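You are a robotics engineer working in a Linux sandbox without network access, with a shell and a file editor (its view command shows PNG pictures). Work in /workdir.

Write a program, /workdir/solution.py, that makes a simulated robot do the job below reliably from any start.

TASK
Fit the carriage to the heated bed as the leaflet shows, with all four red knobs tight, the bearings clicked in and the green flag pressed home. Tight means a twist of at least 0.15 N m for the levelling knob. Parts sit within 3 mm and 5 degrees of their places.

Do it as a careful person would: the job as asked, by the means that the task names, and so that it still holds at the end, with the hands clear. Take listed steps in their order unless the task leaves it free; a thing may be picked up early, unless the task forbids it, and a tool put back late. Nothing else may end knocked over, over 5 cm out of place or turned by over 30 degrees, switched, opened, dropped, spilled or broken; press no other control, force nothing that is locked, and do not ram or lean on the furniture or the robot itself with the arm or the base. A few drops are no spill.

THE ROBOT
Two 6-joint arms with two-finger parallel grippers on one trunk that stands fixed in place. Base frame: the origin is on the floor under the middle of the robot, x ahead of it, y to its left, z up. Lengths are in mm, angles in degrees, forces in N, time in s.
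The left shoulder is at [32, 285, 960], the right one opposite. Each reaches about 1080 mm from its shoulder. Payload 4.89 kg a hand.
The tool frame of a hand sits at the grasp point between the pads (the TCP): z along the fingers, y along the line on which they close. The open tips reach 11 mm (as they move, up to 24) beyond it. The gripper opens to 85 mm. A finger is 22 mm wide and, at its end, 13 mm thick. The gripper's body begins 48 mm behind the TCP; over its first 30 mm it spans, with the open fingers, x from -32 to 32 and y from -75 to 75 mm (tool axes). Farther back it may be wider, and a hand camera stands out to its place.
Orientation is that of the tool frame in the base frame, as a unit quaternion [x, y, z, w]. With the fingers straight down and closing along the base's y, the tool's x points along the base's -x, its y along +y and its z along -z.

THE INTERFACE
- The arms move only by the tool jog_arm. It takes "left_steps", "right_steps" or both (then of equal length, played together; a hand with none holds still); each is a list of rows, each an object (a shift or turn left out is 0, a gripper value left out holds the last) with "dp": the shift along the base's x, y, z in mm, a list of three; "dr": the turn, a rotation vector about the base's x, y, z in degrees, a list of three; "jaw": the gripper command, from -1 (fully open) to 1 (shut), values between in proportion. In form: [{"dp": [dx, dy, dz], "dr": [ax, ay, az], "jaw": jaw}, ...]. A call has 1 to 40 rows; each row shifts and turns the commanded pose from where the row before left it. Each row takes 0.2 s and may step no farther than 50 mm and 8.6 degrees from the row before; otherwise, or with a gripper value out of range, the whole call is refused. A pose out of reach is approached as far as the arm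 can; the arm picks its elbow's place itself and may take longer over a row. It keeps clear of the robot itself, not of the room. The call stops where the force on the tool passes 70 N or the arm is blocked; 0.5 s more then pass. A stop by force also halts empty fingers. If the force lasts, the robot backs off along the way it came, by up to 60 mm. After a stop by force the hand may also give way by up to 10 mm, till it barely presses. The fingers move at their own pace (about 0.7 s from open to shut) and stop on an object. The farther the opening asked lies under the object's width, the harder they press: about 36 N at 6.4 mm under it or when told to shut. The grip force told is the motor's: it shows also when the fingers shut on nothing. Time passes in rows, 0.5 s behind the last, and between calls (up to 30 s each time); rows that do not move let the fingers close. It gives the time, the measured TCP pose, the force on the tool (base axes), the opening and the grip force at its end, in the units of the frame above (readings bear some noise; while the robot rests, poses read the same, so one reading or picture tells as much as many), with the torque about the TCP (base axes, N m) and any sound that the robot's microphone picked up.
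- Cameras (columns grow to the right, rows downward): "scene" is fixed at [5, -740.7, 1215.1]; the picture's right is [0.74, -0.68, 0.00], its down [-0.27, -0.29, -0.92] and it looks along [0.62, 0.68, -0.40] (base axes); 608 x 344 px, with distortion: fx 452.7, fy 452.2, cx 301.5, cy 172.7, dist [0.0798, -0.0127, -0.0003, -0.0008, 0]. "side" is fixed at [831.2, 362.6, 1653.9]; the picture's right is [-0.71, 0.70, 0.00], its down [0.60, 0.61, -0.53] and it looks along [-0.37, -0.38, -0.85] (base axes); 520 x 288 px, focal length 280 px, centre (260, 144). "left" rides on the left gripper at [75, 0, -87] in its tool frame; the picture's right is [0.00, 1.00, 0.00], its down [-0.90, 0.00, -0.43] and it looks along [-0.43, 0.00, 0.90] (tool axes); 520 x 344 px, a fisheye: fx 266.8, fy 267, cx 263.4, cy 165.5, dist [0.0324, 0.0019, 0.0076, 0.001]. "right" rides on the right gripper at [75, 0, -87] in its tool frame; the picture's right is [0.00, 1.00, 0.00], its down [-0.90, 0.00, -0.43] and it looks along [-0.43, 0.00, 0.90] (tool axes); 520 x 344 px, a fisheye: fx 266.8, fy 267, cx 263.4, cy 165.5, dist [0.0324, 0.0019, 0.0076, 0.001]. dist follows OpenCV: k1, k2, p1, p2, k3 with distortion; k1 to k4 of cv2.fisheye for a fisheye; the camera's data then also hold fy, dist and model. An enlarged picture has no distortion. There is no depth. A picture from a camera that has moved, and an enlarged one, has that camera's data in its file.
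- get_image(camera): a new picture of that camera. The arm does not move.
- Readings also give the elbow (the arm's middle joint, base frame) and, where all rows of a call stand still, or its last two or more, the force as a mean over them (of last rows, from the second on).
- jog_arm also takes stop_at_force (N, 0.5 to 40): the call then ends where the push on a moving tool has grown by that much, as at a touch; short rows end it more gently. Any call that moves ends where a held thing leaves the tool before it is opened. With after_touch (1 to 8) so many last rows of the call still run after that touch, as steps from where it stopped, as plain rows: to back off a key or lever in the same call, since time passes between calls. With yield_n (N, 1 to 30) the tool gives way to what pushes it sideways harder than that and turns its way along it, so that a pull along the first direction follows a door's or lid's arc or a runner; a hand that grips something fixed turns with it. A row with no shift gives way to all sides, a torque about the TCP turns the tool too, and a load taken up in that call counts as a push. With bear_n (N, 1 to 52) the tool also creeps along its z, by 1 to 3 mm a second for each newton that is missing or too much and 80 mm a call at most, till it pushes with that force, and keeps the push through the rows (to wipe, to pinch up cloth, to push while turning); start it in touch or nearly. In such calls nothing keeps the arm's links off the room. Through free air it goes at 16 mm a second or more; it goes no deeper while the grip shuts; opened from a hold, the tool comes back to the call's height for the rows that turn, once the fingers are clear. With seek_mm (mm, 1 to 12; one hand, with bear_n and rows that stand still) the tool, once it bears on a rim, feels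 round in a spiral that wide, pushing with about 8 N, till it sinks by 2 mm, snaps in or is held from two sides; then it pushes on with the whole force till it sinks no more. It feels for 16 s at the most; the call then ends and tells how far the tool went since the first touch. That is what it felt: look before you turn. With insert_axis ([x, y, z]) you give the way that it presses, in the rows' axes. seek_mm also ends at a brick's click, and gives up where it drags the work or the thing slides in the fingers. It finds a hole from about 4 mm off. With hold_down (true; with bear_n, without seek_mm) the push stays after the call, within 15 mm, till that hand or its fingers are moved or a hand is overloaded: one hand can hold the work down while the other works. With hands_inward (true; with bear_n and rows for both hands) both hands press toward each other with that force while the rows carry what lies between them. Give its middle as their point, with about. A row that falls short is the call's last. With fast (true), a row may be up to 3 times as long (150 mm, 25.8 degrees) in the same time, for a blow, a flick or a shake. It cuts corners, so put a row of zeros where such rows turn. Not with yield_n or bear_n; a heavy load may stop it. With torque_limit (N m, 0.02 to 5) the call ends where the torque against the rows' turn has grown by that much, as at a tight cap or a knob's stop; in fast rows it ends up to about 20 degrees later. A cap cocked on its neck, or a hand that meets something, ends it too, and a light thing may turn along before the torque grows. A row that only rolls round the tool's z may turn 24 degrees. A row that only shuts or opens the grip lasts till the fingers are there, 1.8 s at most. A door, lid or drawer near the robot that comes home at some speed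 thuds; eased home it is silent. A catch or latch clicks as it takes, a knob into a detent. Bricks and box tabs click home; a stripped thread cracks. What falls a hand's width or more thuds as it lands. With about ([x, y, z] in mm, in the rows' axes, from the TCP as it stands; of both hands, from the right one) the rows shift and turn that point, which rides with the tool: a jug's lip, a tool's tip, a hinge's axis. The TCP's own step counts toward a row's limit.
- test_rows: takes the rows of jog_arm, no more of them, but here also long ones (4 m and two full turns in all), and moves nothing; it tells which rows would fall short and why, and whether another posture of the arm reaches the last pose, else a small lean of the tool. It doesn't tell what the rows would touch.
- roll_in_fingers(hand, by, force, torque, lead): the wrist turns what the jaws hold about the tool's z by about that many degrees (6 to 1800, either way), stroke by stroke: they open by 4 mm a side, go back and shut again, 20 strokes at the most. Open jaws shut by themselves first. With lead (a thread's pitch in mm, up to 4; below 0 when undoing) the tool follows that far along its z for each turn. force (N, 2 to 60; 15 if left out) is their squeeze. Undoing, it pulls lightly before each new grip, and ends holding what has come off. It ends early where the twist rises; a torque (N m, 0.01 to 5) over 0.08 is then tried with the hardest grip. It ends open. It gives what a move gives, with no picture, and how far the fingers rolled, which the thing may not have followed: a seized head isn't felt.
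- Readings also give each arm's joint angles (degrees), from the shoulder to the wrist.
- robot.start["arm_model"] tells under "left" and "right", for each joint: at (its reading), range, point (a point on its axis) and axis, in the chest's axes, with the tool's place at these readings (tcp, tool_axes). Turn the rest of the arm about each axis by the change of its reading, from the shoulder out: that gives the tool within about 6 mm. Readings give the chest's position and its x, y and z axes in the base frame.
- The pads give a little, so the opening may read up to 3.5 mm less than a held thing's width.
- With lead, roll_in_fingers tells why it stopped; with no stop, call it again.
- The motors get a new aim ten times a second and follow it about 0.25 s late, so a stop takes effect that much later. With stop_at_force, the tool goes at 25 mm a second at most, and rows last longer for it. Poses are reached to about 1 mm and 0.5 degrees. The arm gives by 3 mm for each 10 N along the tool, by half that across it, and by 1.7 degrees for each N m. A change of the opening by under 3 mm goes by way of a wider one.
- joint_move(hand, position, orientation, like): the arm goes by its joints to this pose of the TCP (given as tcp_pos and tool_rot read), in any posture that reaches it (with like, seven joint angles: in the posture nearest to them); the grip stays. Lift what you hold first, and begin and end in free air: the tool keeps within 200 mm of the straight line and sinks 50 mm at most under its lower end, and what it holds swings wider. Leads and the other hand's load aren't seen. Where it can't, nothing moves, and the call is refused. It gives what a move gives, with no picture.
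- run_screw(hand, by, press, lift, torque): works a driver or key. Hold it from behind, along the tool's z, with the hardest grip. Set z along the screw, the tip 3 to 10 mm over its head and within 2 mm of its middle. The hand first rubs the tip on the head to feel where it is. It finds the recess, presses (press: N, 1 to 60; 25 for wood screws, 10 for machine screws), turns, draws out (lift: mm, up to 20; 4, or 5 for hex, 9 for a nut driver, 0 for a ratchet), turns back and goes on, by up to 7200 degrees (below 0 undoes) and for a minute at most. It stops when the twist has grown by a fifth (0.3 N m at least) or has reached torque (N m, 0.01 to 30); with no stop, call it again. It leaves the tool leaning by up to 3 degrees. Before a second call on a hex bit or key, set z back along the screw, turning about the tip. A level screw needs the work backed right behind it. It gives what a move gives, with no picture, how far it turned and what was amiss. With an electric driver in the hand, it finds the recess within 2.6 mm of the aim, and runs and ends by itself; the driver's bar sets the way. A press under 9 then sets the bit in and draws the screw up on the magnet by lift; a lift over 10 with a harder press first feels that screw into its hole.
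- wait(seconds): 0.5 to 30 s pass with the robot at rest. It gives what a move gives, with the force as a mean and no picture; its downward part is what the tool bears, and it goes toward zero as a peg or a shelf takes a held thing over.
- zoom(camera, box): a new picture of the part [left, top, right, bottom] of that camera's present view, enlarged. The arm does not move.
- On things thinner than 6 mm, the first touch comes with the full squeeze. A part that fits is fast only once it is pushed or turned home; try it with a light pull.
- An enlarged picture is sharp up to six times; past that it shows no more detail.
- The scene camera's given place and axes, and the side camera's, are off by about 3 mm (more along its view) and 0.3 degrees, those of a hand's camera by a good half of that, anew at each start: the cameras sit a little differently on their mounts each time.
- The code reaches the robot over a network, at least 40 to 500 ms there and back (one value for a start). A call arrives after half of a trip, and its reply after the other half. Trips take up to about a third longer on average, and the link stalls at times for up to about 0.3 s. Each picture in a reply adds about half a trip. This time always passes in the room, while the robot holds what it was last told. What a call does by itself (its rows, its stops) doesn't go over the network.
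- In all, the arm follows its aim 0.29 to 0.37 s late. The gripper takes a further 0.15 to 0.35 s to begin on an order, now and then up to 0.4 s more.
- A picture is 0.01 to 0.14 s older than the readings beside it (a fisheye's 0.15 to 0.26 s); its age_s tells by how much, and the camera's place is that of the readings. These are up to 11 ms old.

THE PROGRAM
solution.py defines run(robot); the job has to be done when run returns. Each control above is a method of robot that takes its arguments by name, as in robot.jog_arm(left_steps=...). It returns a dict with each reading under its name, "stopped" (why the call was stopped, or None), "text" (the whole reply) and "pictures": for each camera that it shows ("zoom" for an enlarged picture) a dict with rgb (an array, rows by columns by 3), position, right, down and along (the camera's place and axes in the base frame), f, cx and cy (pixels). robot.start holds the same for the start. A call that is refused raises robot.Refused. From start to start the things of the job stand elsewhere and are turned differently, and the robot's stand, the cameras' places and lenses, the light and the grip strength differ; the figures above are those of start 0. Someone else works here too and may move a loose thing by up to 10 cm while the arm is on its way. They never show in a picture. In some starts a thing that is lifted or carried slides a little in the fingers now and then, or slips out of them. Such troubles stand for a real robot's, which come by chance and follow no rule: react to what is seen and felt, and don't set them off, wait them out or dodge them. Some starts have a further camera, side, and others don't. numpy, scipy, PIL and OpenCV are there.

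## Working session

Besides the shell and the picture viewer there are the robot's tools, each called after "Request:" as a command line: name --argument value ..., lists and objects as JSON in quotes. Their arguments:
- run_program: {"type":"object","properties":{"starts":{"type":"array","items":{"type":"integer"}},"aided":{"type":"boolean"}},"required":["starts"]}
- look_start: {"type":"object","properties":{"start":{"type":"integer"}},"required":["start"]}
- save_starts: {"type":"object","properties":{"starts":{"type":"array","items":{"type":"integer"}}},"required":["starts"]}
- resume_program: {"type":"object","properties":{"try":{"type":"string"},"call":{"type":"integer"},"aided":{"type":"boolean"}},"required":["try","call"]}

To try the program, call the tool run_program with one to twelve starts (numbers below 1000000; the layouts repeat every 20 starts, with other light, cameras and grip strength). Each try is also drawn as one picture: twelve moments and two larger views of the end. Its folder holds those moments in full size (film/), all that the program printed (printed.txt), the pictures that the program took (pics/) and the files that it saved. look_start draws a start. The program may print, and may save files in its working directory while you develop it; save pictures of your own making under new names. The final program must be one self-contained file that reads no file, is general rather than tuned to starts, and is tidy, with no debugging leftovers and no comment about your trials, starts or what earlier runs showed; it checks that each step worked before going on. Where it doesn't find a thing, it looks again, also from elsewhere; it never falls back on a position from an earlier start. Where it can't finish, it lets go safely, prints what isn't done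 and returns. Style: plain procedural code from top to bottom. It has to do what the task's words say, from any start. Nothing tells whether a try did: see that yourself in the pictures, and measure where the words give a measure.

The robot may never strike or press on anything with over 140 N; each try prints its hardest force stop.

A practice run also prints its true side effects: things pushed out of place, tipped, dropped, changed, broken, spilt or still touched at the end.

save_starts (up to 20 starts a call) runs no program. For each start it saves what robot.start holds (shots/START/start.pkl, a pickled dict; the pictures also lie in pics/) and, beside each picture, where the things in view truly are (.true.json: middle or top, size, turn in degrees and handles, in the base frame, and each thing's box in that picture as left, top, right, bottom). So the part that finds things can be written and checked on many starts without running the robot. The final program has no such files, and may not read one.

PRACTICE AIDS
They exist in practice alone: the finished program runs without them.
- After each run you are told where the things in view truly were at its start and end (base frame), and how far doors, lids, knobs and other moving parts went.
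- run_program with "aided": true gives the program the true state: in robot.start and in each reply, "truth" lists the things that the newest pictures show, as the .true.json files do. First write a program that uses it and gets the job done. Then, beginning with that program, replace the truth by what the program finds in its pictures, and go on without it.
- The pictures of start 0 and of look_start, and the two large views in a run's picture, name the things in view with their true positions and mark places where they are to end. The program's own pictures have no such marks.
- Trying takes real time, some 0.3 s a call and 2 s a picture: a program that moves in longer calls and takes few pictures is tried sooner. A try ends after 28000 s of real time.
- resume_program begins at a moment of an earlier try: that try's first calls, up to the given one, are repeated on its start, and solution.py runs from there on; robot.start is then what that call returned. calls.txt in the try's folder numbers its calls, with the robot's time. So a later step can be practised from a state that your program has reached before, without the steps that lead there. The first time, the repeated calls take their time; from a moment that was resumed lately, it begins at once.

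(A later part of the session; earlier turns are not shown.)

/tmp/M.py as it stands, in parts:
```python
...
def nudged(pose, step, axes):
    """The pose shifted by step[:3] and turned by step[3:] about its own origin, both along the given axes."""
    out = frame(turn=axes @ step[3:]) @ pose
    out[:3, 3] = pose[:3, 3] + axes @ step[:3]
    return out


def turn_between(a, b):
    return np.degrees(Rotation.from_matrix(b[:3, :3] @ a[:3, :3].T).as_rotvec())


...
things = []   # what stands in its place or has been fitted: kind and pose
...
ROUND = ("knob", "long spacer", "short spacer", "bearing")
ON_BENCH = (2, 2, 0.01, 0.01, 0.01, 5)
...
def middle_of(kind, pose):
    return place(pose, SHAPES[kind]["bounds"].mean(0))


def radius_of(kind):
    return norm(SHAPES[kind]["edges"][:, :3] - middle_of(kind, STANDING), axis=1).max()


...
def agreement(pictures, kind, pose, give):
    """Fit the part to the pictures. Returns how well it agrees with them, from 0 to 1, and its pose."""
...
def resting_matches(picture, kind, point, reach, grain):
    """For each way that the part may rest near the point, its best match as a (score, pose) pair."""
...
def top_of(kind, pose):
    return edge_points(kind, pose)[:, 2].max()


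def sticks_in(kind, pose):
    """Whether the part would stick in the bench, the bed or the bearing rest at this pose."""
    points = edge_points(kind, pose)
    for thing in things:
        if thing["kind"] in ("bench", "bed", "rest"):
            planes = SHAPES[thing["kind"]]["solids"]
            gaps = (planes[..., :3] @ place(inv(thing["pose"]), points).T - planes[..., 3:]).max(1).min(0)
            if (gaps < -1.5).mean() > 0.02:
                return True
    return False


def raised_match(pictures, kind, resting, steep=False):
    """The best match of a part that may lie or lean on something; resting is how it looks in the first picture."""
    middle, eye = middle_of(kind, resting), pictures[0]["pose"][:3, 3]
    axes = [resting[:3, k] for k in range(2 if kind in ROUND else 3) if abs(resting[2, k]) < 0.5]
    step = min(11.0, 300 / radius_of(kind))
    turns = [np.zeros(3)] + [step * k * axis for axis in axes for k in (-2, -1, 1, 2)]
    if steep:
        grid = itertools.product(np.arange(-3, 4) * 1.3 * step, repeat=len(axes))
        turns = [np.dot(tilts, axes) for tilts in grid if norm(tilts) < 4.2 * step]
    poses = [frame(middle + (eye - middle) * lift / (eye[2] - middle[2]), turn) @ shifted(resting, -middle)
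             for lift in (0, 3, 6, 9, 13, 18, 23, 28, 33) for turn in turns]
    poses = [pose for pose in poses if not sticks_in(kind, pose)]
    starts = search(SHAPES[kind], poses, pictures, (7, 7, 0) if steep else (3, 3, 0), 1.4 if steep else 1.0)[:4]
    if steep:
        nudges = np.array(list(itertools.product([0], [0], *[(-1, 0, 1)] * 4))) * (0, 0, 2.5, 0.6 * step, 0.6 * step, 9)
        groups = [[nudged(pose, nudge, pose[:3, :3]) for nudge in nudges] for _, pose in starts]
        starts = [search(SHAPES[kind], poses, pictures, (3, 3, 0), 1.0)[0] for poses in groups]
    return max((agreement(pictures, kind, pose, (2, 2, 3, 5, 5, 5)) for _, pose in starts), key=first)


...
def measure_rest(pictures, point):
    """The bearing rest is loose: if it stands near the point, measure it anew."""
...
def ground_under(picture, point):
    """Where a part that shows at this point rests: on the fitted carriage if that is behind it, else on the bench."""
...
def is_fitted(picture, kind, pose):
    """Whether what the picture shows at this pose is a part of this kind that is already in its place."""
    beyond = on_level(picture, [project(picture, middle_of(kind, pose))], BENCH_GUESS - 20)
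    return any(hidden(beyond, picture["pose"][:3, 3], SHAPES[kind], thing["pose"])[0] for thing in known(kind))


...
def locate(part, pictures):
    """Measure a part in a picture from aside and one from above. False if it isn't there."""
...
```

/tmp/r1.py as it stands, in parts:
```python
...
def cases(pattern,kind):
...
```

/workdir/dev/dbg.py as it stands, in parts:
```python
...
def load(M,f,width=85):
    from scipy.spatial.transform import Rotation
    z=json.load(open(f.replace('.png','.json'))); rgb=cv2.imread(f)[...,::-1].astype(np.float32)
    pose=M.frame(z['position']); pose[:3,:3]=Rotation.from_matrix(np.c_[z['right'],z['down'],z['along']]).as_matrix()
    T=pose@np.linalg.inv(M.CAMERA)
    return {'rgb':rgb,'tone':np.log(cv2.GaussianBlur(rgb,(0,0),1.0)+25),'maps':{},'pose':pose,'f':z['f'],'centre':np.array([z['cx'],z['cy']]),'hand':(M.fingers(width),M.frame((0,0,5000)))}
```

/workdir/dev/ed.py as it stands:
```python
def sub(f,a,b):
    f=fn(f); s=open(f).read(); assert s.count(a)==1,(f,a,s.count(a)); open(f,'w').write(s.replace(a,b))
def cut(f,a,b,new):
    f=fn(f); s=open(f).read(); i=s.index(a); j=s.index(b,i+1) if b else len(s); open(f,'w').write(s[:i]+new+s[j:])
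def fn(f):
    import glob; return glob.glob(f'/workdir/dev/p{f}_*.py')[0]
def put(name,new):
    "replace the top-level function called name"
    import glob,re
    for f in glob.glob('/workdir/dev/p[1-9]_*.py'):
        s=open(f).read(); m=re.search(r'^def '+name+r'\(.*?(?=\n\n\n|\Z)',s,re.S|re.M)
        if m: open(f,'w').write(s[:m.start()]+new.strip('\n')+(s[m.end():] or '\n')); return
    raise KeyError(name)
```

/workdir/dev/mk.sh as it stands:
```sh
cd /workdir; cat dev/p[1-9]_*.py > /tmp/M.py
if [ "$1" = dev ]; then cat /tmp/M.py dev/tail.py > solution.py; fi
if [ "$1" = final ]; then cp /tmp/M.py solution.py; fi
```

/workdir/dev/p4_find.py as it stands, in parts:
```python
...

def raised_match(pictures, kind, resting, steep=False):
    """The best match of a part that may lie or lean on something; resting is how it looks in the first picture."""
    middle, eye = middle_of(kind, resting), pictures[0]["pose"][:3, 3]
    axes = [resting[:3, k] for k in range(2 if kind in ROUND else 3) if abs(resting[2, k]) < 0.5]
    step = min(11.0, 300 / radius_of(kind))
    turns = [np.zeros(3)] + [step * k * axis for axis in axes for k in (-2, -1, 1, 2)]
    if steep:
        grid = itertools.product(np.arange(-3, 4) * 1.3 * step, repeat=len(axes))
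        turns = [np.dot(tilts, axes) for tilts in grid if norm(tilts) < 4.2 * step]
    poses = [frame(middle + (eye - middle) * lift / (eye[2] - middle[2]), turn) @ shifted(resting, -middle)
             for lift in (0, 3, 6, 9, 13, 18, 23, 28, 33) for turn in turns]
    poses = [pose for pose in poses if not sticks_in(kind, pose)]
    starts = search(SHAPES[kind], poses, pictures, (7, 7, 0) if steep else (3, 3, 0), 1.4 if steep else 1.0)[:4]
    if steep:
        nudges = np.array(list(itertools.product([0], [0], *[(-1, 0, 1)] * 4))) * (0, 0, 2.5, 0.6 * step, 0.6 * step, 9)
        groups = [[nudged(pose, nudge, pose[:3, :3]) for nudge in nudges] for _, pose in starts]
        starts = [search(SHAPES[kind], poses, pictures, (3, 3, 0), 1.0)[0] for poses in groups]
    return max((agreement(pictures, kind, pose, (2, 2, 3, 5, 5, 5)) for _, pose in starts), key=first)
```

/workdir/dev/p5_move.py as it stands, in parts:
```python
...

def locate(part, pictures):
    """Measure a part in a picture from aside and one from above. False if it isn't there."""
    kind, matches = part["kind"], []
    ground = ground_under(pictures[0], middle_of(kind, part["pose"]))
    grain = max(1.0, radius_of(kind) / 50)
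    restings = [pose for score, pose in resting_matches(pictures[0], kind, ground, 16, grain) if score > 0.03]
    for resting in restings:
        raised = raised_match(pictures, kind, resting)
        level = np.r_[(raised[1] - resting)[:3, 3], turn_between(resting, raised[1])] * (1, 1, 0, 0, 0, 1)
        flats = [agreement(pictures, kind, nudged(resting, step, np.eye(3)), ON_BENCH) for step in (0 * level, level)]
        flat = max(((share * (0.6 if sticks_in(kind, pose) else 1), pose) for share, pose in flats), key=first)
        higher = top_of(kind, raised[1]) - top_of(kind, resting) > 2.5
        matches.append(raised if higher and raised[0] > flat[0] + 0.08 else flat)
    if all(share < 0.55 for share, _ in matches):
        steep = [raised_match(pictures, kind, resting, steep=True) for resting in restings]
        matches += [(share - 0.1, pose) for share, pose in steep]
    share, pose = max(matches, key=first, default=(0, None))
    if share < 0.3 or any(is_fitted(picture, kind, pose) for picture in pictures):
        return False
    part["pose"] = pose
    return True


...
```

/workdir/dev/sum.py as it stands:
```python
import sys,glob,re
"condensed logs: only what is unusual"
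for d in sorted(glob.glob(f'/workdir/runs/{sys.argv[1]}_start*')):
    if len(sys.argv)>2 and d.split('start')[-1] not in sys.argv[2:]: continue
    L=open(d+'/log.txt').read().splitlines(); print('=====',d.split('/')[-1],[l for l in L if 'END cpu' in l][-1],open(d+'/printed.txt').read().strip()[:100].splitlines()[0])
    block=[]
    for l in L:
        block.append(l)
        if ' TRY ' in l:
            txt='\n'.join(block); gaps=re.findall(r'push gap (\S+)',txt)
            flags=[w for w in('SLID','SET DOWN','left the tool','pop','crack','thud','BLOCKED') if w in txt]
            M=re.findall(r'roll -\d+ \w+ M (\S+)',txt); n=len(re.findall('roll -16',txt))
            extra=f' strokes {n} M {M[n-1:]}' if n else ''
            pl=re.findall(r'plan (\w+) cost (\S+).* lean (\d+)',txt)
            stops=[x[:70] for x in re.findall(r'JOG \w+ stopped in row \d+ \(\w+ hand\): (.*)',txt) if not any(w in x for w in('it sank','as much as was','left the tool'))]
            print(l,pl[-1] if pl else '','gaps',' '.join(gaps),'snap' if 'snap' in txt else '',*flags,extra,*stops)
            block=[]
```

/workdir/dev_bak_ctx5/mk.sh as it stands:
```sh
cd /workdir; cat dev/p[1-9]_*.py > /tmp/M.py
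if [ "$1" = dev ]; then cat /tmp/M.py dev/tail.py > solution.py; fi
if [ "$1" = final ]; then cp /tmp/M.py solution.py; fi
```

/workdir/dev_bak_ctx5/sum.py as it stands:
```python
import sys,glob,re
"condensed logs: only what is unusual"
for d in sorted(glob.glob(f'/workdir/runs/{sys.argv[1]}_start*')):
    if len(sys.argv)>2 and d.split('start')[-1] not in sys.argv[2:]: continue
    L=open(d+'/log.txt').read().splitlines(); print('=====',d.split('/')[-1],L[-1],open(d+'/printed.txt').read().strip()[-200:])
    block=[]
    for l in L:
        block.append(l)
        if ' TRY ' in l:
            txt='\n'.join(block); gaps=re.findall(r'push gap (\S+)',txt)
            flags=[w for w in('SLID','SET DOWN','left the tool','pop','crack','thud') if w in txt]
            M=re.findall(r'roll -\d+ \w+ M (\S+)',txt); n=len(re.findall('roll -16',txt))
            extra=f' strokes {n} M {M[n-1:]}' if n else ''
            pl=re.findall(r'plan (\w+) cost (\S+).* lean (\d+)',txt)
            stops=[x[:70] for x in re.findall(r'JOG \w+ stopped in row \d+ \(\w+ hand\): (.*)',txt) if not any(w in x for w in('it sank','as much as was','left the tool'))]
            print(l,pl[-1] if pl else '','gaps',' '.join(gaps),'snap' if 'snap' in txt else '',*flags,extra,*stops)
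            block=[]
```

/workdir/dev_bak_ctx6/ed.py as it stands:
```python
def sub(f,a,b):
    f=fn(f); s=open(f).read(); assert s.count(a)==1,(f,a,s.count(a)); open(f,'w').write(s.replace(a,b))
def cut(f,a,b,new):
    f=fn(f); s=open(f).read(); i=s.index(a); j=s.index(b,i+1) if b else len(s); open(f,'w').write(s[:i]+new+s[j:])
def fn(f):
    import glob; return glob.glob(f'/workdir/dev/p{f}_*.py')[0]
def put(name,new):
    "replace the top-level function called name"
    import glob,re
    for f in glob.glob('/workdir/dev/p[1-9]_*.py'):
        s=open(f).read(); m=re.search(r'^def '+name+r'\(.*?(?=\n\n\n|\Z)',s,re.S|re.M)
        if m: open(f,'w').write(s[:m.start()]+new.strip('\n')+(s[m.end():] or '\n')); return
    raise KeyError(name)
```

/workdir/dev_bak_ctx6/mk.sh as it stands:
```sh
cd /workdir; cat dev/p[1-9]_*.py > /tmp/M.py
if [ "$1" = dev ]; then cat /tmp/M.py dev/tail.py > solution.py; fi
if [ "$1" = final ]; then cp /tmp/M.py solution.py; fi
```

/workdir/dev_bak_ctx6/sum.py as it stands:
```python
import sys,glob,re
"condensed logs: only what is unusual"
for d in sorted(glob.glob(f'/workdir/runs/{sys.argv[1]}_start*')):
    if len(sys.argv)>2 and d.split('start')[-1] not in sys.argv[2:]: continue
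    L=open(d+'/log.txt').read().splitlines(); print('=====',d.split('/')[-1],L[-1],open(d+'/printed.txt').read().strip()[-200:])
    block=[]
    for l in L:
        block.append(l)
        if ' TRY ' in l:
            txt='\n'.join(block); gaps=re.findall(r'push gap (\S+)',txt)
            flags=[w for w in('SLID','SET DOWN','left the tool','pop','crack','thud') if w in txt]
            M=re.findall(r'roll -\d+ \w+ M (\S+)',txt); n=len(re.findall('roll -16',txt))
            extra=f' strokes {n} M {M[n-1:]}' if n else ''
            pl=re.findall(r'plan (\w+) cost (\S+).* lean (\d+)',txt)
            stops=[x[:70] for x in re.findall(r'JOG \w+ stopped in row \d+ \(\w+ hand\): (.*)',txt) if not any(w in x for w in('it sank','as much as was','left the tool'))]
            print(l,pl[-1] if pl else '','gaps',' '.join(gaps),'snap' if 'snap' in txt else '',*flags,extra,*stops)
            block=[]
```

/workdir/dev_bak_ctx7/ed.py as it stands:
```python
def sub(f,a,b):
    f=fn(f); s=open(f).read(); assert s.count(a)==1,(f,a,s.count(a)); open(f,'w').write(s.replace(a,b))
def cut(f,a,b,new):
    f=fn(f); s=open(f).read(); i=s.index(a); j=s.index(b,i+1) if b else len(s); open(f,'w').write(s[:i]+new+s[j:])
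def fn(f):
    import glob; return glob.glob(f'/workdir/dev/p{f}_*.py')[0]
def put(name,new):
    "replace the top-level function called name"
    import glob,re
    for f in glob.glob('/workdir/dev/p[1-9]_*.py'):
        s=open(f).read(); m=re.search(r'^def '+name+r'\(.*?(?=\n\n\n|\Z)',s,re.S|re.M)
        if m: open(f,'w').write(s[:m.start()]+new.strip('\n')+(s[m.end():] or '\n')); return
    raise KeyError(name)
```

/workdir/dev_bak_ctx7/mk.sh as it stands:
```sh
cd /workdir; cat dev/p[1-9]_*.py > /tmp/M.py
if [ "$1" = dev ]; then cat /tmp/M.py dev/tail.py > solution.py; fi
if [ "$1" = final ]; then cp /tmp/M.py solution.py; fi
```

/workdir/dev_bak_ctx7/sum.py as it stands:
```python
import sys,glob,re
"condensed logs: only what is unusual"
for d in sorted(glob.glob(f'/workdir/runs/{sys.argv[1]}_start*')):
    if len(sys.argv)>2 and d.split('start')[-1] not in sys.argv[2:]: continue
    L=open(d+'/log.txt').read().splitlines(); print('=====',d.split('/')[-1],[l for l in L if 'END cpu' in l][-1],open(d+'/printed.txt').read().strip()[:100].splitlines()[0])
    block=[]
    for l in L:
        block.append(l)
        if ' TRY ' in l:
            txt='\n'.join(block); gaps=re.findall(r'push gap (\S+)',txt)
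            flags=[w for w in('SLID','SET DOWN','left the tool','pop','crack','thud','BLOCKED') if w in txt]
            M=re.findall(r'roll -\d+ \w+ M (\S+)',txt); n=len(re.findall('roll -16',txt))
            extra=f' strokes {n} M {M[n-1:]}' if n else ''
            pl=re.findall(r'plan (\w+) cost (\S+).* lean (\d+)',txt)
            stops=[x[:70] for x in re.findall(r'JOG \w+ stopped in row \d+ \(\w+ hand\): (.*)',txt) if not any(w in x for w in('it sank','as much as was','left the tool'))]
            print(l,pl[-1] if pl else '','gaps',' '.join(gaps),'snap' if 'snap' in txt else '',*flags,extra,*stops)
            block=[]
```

View /tmp/a.png

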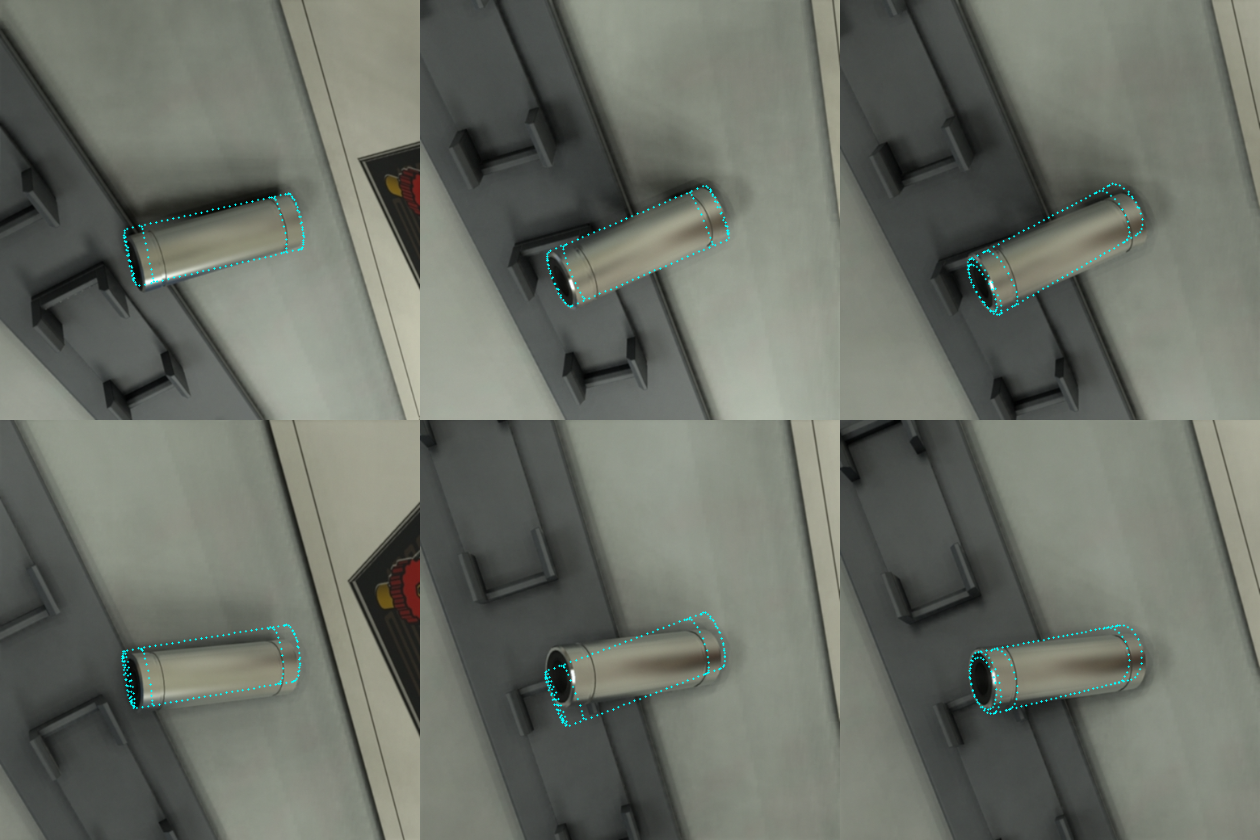

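```bash
cd /workdir; cp /tmp/M.py /tmp/M0.py; PYTHONPATH=dev python3 - <<'E'
from ed import *
sub(4,'''def sticks_in(kind, pose):
    """Whether the part would stick in the bench, the bed or the bearing rest at this pose."""''','''def sticks_in(kind, pose, depth=1.5):
    """Whether the part would stick so deep in the bench, the bed or the bearing rest at this pose."""''')
sub(4,'(gaps < -1.5)','(gaps < -depth)')
sub(4,'''    axes = [resting[:3, k] for k in range(2 if kind in ROUND else 3) if abs(resting[2, k]) < 0.5]
''','''    ray = (eye - middle) / norm(eye - middle)
    axes = [resting[:3, k] for k in range(2 if kind in ROUND else 3) if abs(resting[2, k]) < 0.5]
    axes = [axis - (axis @ ray) * ray for axis in axes]
''')
sub(4,'if not sticks_in(kind, pose)]','if not sticks_in(kind, pose, 3.5)]')
E
sh dev/mk.sh; cat > /tmp/r8.py <<'E'
import sys,time,copy,math,json,glob; sys.path[:0]=['/tmp','/workdir/dev']
from r1 import *
import M0
np.set_printoptions(precision=1)
NAMES={'bearing':'linear bearing','knob':'levelling knob','flag':'end stop flag','carriage':'bed carriage'}
def truth(s,kind):
    out=[]
    for f in glob.glob(f'shots/{s%20}/pics/*.true.json'):
        d=json.load(open(f)); L=d if isinstance(d,list) else d.get('things',d)
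        out+=[t for t in L if t['name']==NAMES.get(kind,kind)]
    return out
kind=sys.argv[1]; tot=np.zeros(2); cnt=0
for pat in sys.argv[2:]:
  for run,n,ok,pose in cases(pat,kind):
    pics=[show.pic(run,k)[0] for k in (n,n-1)]
    M.measure_rest(pics,pose[:3,3]); M0.things[:]=M.things
    T=min(truth(int(run.split('start')[1]),kind),key=lambda t:norm(np.array(t['centre'])-M.middle_of(kind,pose)),default=None)
    c=np.array(T['centre']) if T and norm(np.array(T['centre'])-M.middle_of(kind,pose))<8 else None
    res=[]
    for m in(M0,M):
        part={'kind':kind,'pose':pose.copy()}; r=m.locate(part,pics); P=part['pose']
        res.append((r,M.agreement(pics,kind,P,(.1,.1,.01,.01,.01,.01))[0] if r else 0,M.middle_of(kind,P),np.degrees(np.arcsin(P[2,2]))))
    tot+=[r[1] for r in res]; cnt+=1
    if abs(res[0][1]-res[1][1])>0.03 or norm(res[0][2]-res[1][2])>0.7:
        print(run[-3:],n,*[f"| {r} {a:.2f} {mid-(c if c is not None else res[0][2])} tilt {t:.0f}" for r,a,mid,t in res],'truth' if c is not None else '',flush=True)
print(cnt,(tot/cnt).round(3).tolist())
E
(python3 /tmp/r8.py bearing '030_*' > /tmp/o1.txt &) ; python3 /tmp/r8.py bearing '028_*' ; sleep 20; cat /tmp/o1.txt
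```

```text
146 114 | True 0.63 [ 0.7  0.7 -0.4] tilt -0 | True 0.76 [ 0.4 -0.5 -0.4] tilt 0 truth
147 80 | True 0.54 [1.8 2.8 0.7] tilt -2 | True 0.83 [0.3 0.6 1.2] tilt -8 truth
40 [0.718, 0.729]
155 80 | True 0.77 [0.3 0.5 0.9] tilt 0 | True 0.76 [ 0.3  0.6 -0. ] tilt -2 truth
157 83 | False 0.00 [0.1 2.4 3.4] tilt 9 | True 0.74 [ 0.2 -0.3 -0.1] tilt 8 truth
157 106 | False 0.00 [0. 0. 0.] tilt 0 | True 0.81 [ 0.2 -1.9 10.6] tilt -32 
157 116 | True 0.53 [0. 0. 0.] tilt -35 | True 0.85 [ 0.2 -0.8  0.4] tilt -32 
159 91 | True 0.79 [0.3 4.5 3.5] tilt 4 | True 0.77 [0.3 4.5 2. ] tilt 2 truth
44 [0.703, 0.745]
```

```bash
cd /workdir; (for k in knob flag "strain relief"; do echo == $k; python3 /tmp/r8.py "$k" '030_*' '028_*'; done > /tmp/o1.txt 2>&1 &) ; for k in "long spacer" "short spacer" carriage; do echo == $k; python3 /tmp/r8.py "$k" '030_*' '028_*'; done; sleep 5; cat /tmp/o1.txt
```

```text
== long spacer
141 41 | True 0.78 [ 0.1  0.3 -0.2] tilt 90 | True 0.81 [ 0.1  0.3 -0.2] tilt 90 truth
74 [0.766, 0.767]
== short spacer
25 [0.739, 0.739]
== carriage
24 [0.867, 0.867]
== knob
149 65 | True 0.82 [ 0.3 -0.2  0.7] tilt 90 | True 0.72 [ 0.2 -0.2  0.7] tilt 90 truth
150 65 | True 0.82 [-0.4 -0.6  1.2] tilt 90 | True 0.77 [-0.3 -0.7  1.2] tilt 90 truth
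145 60 | True 0.71 [-0.7  0.1  0.2] tilt 90 | True 0.79 [-0.4  0.2  1.4] tilt 85 truth
```

```bash
cd /workdir; sleep 45; cat /tmp/o1.txt; python3 dev/show.py /tmp/a.png 4 330 028_start145 59r 60r 60 61; grep -A8 "locate knob #60" runs/028_start145/log.txt | cut -c1-160
```

```text
== knob
149 65 | True 0.82 [ 0.3 -0.2  0.7] tilt 90 | True 0.72 [ 0.2 -0.2  0.7] tilt 90 truth
150 65 | True 0.82 [-0.4 -0.6  1.2] tilt 90 | True 0.77 [-0.3 -0.7  1.2] tilt 90 truth
145 60 | True 0.71 [-0.7  0.1  0.2] tilt 90 | True 0.79 [-0.4  0.2  1.4] tilt 85 truth
101 [0.81, 0.81]
== flag
528   locate knob #60 sc 0.66 True [445.3,-290.0,745.0][0.0,-0.0,7.0] top 750.5 cpu 1
528   plan right cost 0.8 w 40 open 51 lean 0 cpu 0
534     pick_up #61 share 0.82 col 1.00
537     pick_up #62 share 0.76 col 1.00
547   pick True open 39.3
551   inhand #63 steady 0.95  d [0.1,0.0,0.0][-0.0,0.7,0.5]
564   push gap -0.7 xy [0.4,-0.4] F [0.37, -0.35, -0.13] []
587     roll -16 False M 0.02 F [-0.96, -0.4, 5.48] open 39.6
615     roll -16 False M 0.01 F [0.93, -3.02, 0.29] open 39.9
```

View /tmp/a.png

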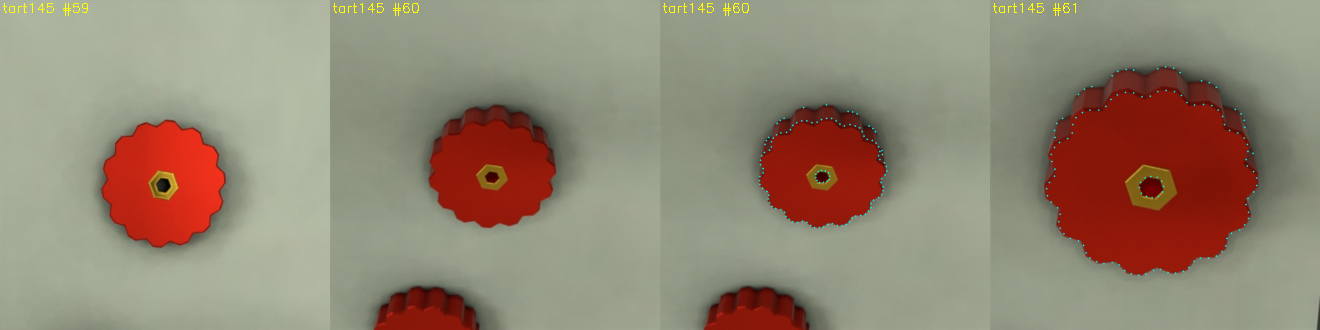

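```bash
cd /workdir; cat /tmp/o1.txt; pkill -f r8.py; cat > /tmp/r9.py <<'E'
import sys,time,copy,math,json,glob; sys.path[:0]=['/tmp','/workdir/dev']
from r1 import *
np.set_printoptions(precision=1)
for kind in sys.argv[1].split(','):
 for pat in sys.argv[2:]:
  for run,n,ok,pose in cases(pat,kind):
    pics=[show.pic(run,k)[0] for k in (n,n-1)]
    M.measure_rest(pics,pose[:3,3])
    ground=M.ground_under(pics[0],M.middle_of(kind,pose))
    out=[]
    for score,resting in M.resting_matches(pics[0],kind,ground,16,max(1,M.radius_of(kind)/50)):
        if score<0.03: continue
        raised=M.raised_match(pics,kind,resting)
        level=np.r_[(raised[1]-resting)[:3,3],M.turn_between(resting,raised[1])]*(1,1,0,0,0,1)
        flats=[M.agreement(pics,kind,M.nudged(resting,step,np.eye(3)),M.ON_BENCH) for step in (0*level,level)]
        flat=max(((s*(0.6 if M.sticks_in(kind,p) else 1),p) for s,p in flats),key=M.first)
        out.append((max(raised[0],flat[0]),raised[0],flat[0],M.top_of(kind,raised[1])-M.top_of(kind,resting),norm(M.turn_between(resting,raised[1])[:2])))
    if out:
        _,r,f,h,t=max(out)
        if h>2.0 and r>f: print(kind,run[-3:],n,f'raised {r:.2f} flat {f:.2f} higher {h:.1f} tilt {t:.0f}',flush=True)
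E
(python3 /tmp/r9.py "knob,flag" '030_*' '028_*' > /tmp/o1.txt 2>&1 &) ; python3 /tmp/r9.py "bearing,long spacer,short spacer,strain relief" '030_*' '028_*'; sleep 60; cat /tmp/o1.txt; pgrep -f r9.py
```

```text
== knob
149 65 | True 0.82 [ 0.3 -0.2  0.7] tilt 90 | True 0.72 [ 0.2 -0.2  0.7] tilt 90 truth
150 65 | True 0.82 [-0.4 -0.6  1.2] tilt 90 | True 0.77 [-0.3 -0.7  1.2] tilt 90 truth
145 60 | True 0.71 [-0.7  0.1  0.2] tilt 90 | True 0.79 [-0.4  0.2  1.4] tilt 85 truth
101 [0.81, 0.81]
== flag
bearing 155 80 raised 0.76 flat 0.38 higher 7.7 tilt 2
bearing 155 86 raised 0.87 flat 0.38 higher 7.8 tilt 10
bearing 157 83 raised 0.53 flat 0.19 higher 7.9 tilt 11
bearing 157 106 raised 0.26 flat 0.08 higher 15.2 tilt 18
bearing 157 116 raised 0.25 flat 0.10 higher 14.8 tilt 18
bearing 159 84 raised 0.72 flat 0.30 higher 7.8 tilt 2
bearing 159 91 raised 0.77 flat 0.20 higher 10.1 tilt 2
bearing 159 96 raised 0.79 flat 0.21 higher 9.9 tilt 2
bearing 159 101 raised 0.79 flat 0.19 higher 10.0 tilt 2
bearing 168 83 raised 0.48 flat 0.18 higher 11.9 tilt 14
bearing 168 88 raised 0.48 flat 0.19 higher 7.2 tilt 10
bearing 139 80 raised 0.80 flat 0.33 higher 7.8 tilt 0
bearing 139 86 raised 0.83 flat 0.28 higher 6.1 tilt 1
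bearing 144 85 raised 0.60 flat 0.59 higher 3.0 tilt 1
bearing 147 80 raised 0.54 flat 0.29 higher 3.0 tilt 2
bearing 148 83 raised 0.72 flat 0.19 higher 12.5 tilt 19
knob 168 63 raised 0.74 flat 0.71 higher 4.5 tilt 6
knob 145 60 raised 0.79 flat 0.71 higher 2.7 tilt 5
flag 140 98 raised 0.88 flat 0.31 higher 7.4 tilt 0
flag 147 98 raised 0.92 flat 0.41 higher 5.2 tilt 0
Terminated                 python3 /tmp/r8.py "$k" '030_*' '028_*'
== strain relief
26 [0.898, 0.898]
```

```bash
cd /workdir; PYTHONPATH=dev python3 - <<'E'
from ed import *
sub(5,'raised[0] > flat[0] + 0.08','raised[0] > flat[0] + 0.14')
sub(5,'if all(share < 0.55 for share, _ in matches):','if all(share < 0.65 for share, _ in matches):')
sub(5,'matches += [(share - 0.1, pose) for share, pose in steep]','matches += [(share - 0.12, pose) for share, pose in steep]')
E
sh dev/mk.sh; (for k in bearing "short spacer"; do echo == $k; python3 /tmp/r8.py "$k" '030_*' '028_*'; done > /tmp/o1.txt 2>&1 &) ; for k in "long spacer" "flag"; do echo == $k; timeout 280 python3 /tmp/r8.py "$k" '030_*' '028_*'; done; cat /tmp/o1.txt
```

```text
== long spacer
141 41 | True 0.78 [ 0.1  0.3 -0.2] tilt 90 | True 0.81 [ 0.1  0.3 -0.2] tilt 90 truth
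74 [0.766, 0.767]
== flag
26 [0.848, 0.848]
== bearing
155 80 | True 0.77 [0.3 0.5 0.9] tilt 0 | True 0.76 [ 0.3  0.6 -0. ] tilt -2 truth
156 97 | True 0.62 [ 1.5 -0.3  0.6] tilt 0 | True 0.85 [-0.4  0.5  0.3] tilt -0 truth
157 83 | False 0.00 [0.1 2.4 3.4] tilt 9 | True 0.74 [ 0.2 -0.3 -0.1] tilt 8 truth
157 106 | False 0.00 [0. 0. 0.] tilt 0 | True 0.81 [ 0.2 -1.9 10.6] tilt -32 
157 116 | True 0.53 [0. 0. 0.] tilt -35 | True 0.85 [ 0.2 -0.8  0.4] tilt -32 
159 91 | True 0.79 [0.3 4.5 3.5] tilt 4 | True 0.77 [0.3 4.5 2. ] tilt 2 truth
140 80 | True 0.57 [1.3 0.3 0.6] tilt 0 | True 0.73 [1.4 0.6 2. ] tilt -0 truth
143 88 | True 0.60 [ 0.5 -0.2  0.5] tilt 0 | True 0.86 [-0.3  0.8 -0.1] tilt 0 truth
146 114 | True 0.63 [ 0.7  0.7 -0.4] tilt -0 | True 0.76 [ 0.4 -0.5 -0.4] tilt 0 truth
147 80 | True 0.54 [1.8 2.8 0.7] tilt -2 | True 0.83 [0.3 0.6 1.2] tilt -8 truth
84 [0.71, 0.745]
== short spacer
168 31 | True 0.62 [ 0.2  0.2 -0.7] tilt 90 | True 0.79 [0.1 0.2 0.2] tilt 87 truth
25 [0.739, 0.745]
```

```bash
cd /workdir; PYTHONPATH=dev python3 - <<'E'
from ed import *
put('locate','''def locate(part, pictures):
    """Measure a part in a picture from aside and one from above. False if it isn't there."""
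    kind, matches = part["kind"], []
    ground = ground_under(pictures[0], middle_of(kind, part["pose"]))
    grain = max(1.0, radius_of(kind) / 50)
    restings = [pose for score, pose in resting_matches(pictures[0], kind, ground, 16, grain) if score > 0.03]
    for steep in (False, True):
        if all(share < 0.65 for share, _ in matches):
            matches += [flat_or_raised(pictures, kind, resting, steep) for resting in restings]
    share, pose = max(matches, key=first, default=(0, None))
    if share < 0.3 or any(is_fitted(picture, kind, pose) for picture in pictures):
        return False
    part["pose"] = pose
    return True
''')
s=open(fn(4)).read().replace('def raised_match(pictures, kind, resting, steep=False):','def raised_match(pictures, kind, resting, steep):')
s+='''

def flat_or_raised(pictures, kind, resting, steep):
    """A part is taken to rest flat unless it matches clearly better when raised. Returns a (share, pose) pair."""
    raised = raised_match(pictures, kind, resting, steep)
    level = np.r_[(raised[1] - resting)[:3, 3], turn_between(resting, raised[1])] * (1, 1, 0, 0, 0, 1)
    flats = [agreement(pictures, kind, nudged(resting, step, np.eye(3)), ON_BENCH) for step in (0 * level, level)]
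    flat = max(((share * (0.6 if sticks_in(kind, pose) else 1), pose) for share, pose in flats), key=first)
    higher = top_of(kind, raised[1]) - top_of(kind, resting) > 2.5
    return raised if higher and raised[0] > max(0.4, flat[0] + 0.14) else flat
'''
open(fn(4),'w').write(s)
E
sh dev/mk.sh; (for k in bearing "short spacer"; do echo == $k; python3 /tmp/r8.py "$k" '030_*' '028_*' '024_*'; done > /tmp/o1.txt 2>&1 &) ; for k in "long spacer" "knob"; do echo == $k; timeout 280 python3 /tmp/r8.py "$k" '030_*' ; done; sleep 30; cat /tmp/o1.txt
```

```text
== long spacer
37 [0.77, 0.77]
== knob
149 65 | True 0.82 [ 0.3 -0.2  0.7] tilt 90 | True 0.72 [ 0.2 -0.2  0.7] tilt 90 truth
150 65 | True 0.82 [-0.4 -0.6  1.2] tilt 90 | True 0.77 [-0.3 -0.7  1.2] tilt 90 truth
50 [0.816, 0.815]
== bearing
151 86 | True 0.57 [0.5 0.7 0.7] tilt -0 | True 0.64 [1.  1.5 0.7] tilt 0 truth
155 80 | True 0.77 [0.3 0.5 0.9] tilt 0 | True 0.76 [ 0.3  0.6 -0. ] tilt -2 truth
156 97 | True 0.62 [ 1.5 -0.3  0.6] tilt 0 | True 0.82 [-0.3  0.6  0.6] tilt -0 truth
157 83 | False 0.00 [0.1 2.4 3.4] tilt 9 | True 0.74 [ 0.2 -0.3 -0.1] tilt 8 truth
157 106 | False 0.00 [0. 0. 0.] tilt 0 | True 0.81 [ 0.2 -1.9 10.6] tilt -32 
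157 116 | True 0.53 [0. 0. 0.] tilt -35 | True 0.85 [ 0.2 -0.8  0.4] tilt -32 
159 91 | True 0.79 [0.3 4.5 3.5] tilt 4 | True 0.77 [0.3 4.5 2. ] tilt 2 truth
166 85 | True 0.59 [ 0.3 -1.   0.3] tilt -0 | True 0.63 [ 0.2 -0.7  0.3] tilt 0 truth
140 80 | True 0.57 [1.3 0.3 0.6] tilt 0 | True 0.64 [1.6 0.4 0.6] tilt 0 truth
141 80 | True 0.55 [ 0.4 -0.3  0.3] tilt -0 | True 0.56 [0.6 1.3 0.3] tilt -0 truth
143 88 | True 0.60 [ 0.5 -0.2  0.5] tilt 0 | True 0.82 [-0.3  0.5  0.5] tilt 0 truth
146 114 | True 0.63 [ 0.7  0.7 -0.4] tilt -0 | True 0.76 [ 0.4 -0.5 -0.4] tilt 0 truth
147 80 | True 0.54 [1.8 2.8 0.7] tilt -2 | True 0.83 [0.3 0.6 1.2] tilt -8 truth
128 90 | True 0.79 [-0.1 -0.9 -0.9] tilt -17 | True 0.74 [ 0.1 -1.1 -1.3] tilt -19 truth
128 100 | True 0.57 [ 0.1 -0.5 -0.4] tilt -20 | True 0.74 [ 0.  -1.2 -1. ] tilt -19 truth
128 110 | True 0.60 [ 1.7 -1.5 -0.4] tilt -11 | True 0.81 [ 2.1 -1.  -0.6] tilt -10 truth
128 129 | True 0.55 [0. 0. 0.] tilt -0 | True 0.64 [-0.3 -0.  -0.7] tilt -1 
131 86 | True 0.51 [0.8 0.5 0.6] tilt -0 | True 0.65 [-0.8  1.8  0.6] tilt 0 truth
126 [0.714, 0.742]
== short spacer
```

```bash
cd /workdir; tail -3 /tmp/o1.txt; for r in 021 022 023 024 025 026 027 028 030; do ls -d runs/${r}_start* >/dev/null 2>&1 && python3 dev/sum.py $r 2>/dev/null | grep -E "=====|left the tool|thud" | awk -v r=$r '/=====/{s=$2;next}{print s,$0}' | cut -c1-140; done
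```

```text
126 [0.714, 0.742]
== short spacer
38 [0.748, 0.749]
021_start100 1378 TRY knob FAILED ('right', '1.1', '0') gaps   SLID SET DOWN left the tool 
021_start100 1844 TRY knob FAILED ('left', '4.4', '15') gaps 8.1 3.3  left the tool  strokes 1 M ['0.01', '0.01', '0.03', '0.02', '0.06', '0
021_start101 1569 TRY bearing FAILED ('right', '6.0', '0') gaps   left the tool 
024_start128 772 TRY knob FAILED ('left', '0.8', '0') gaps   left the tool 
024_start128 1668 TRY bearing FAILED ('left', '11.1', '34') gaps   left the tool 
024_start133 1399 TRY knob FAILED ('right', '1.1', '0') gaps   left the tool 
024_start137 1050 TRY knob FAILED ('right', '1.5', '0') gaps   left the tool 
028_start144 1430 TRY knob FAILED ('right', '4.4', '10') gaps   left the tool 
028_start146 1812 TRY bearing FAILED ('left', '4.6', '0') gaps   left the tool 
028_start146 2044 TRY bearing ok ('left', '5.5', '0') gaps 0.5 -0.7 snap left the tool 
028_start146 2179 TRY flag FAILED ('right', '1.3', '0') gaps   left the tool 
028_start154 1073 TRY knob FAILED ('right', '1.0', '0') gaps   left the tool 
028_start154 1363 TRY knob FAILED ('right', '1.0', '0') gaps   left the tool 
030_start157 1413 TRY bearing FAILED ('left', '6.0', '0') gaps   left the tool 
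030_start159 1378 TRY bearing FAILED  gaps   left the tool 
030_start168 1981 TRY flag FAILED ('right', '2.8', '0') gaps   left the tool 
```

```bash
cd /workdir; sh dev/mk.sh dev; python3 -c "import ast;ast.parse(open('solution.py').read())"; awk 'length>120' /tmp/M.py
```

```text
(no output)
```

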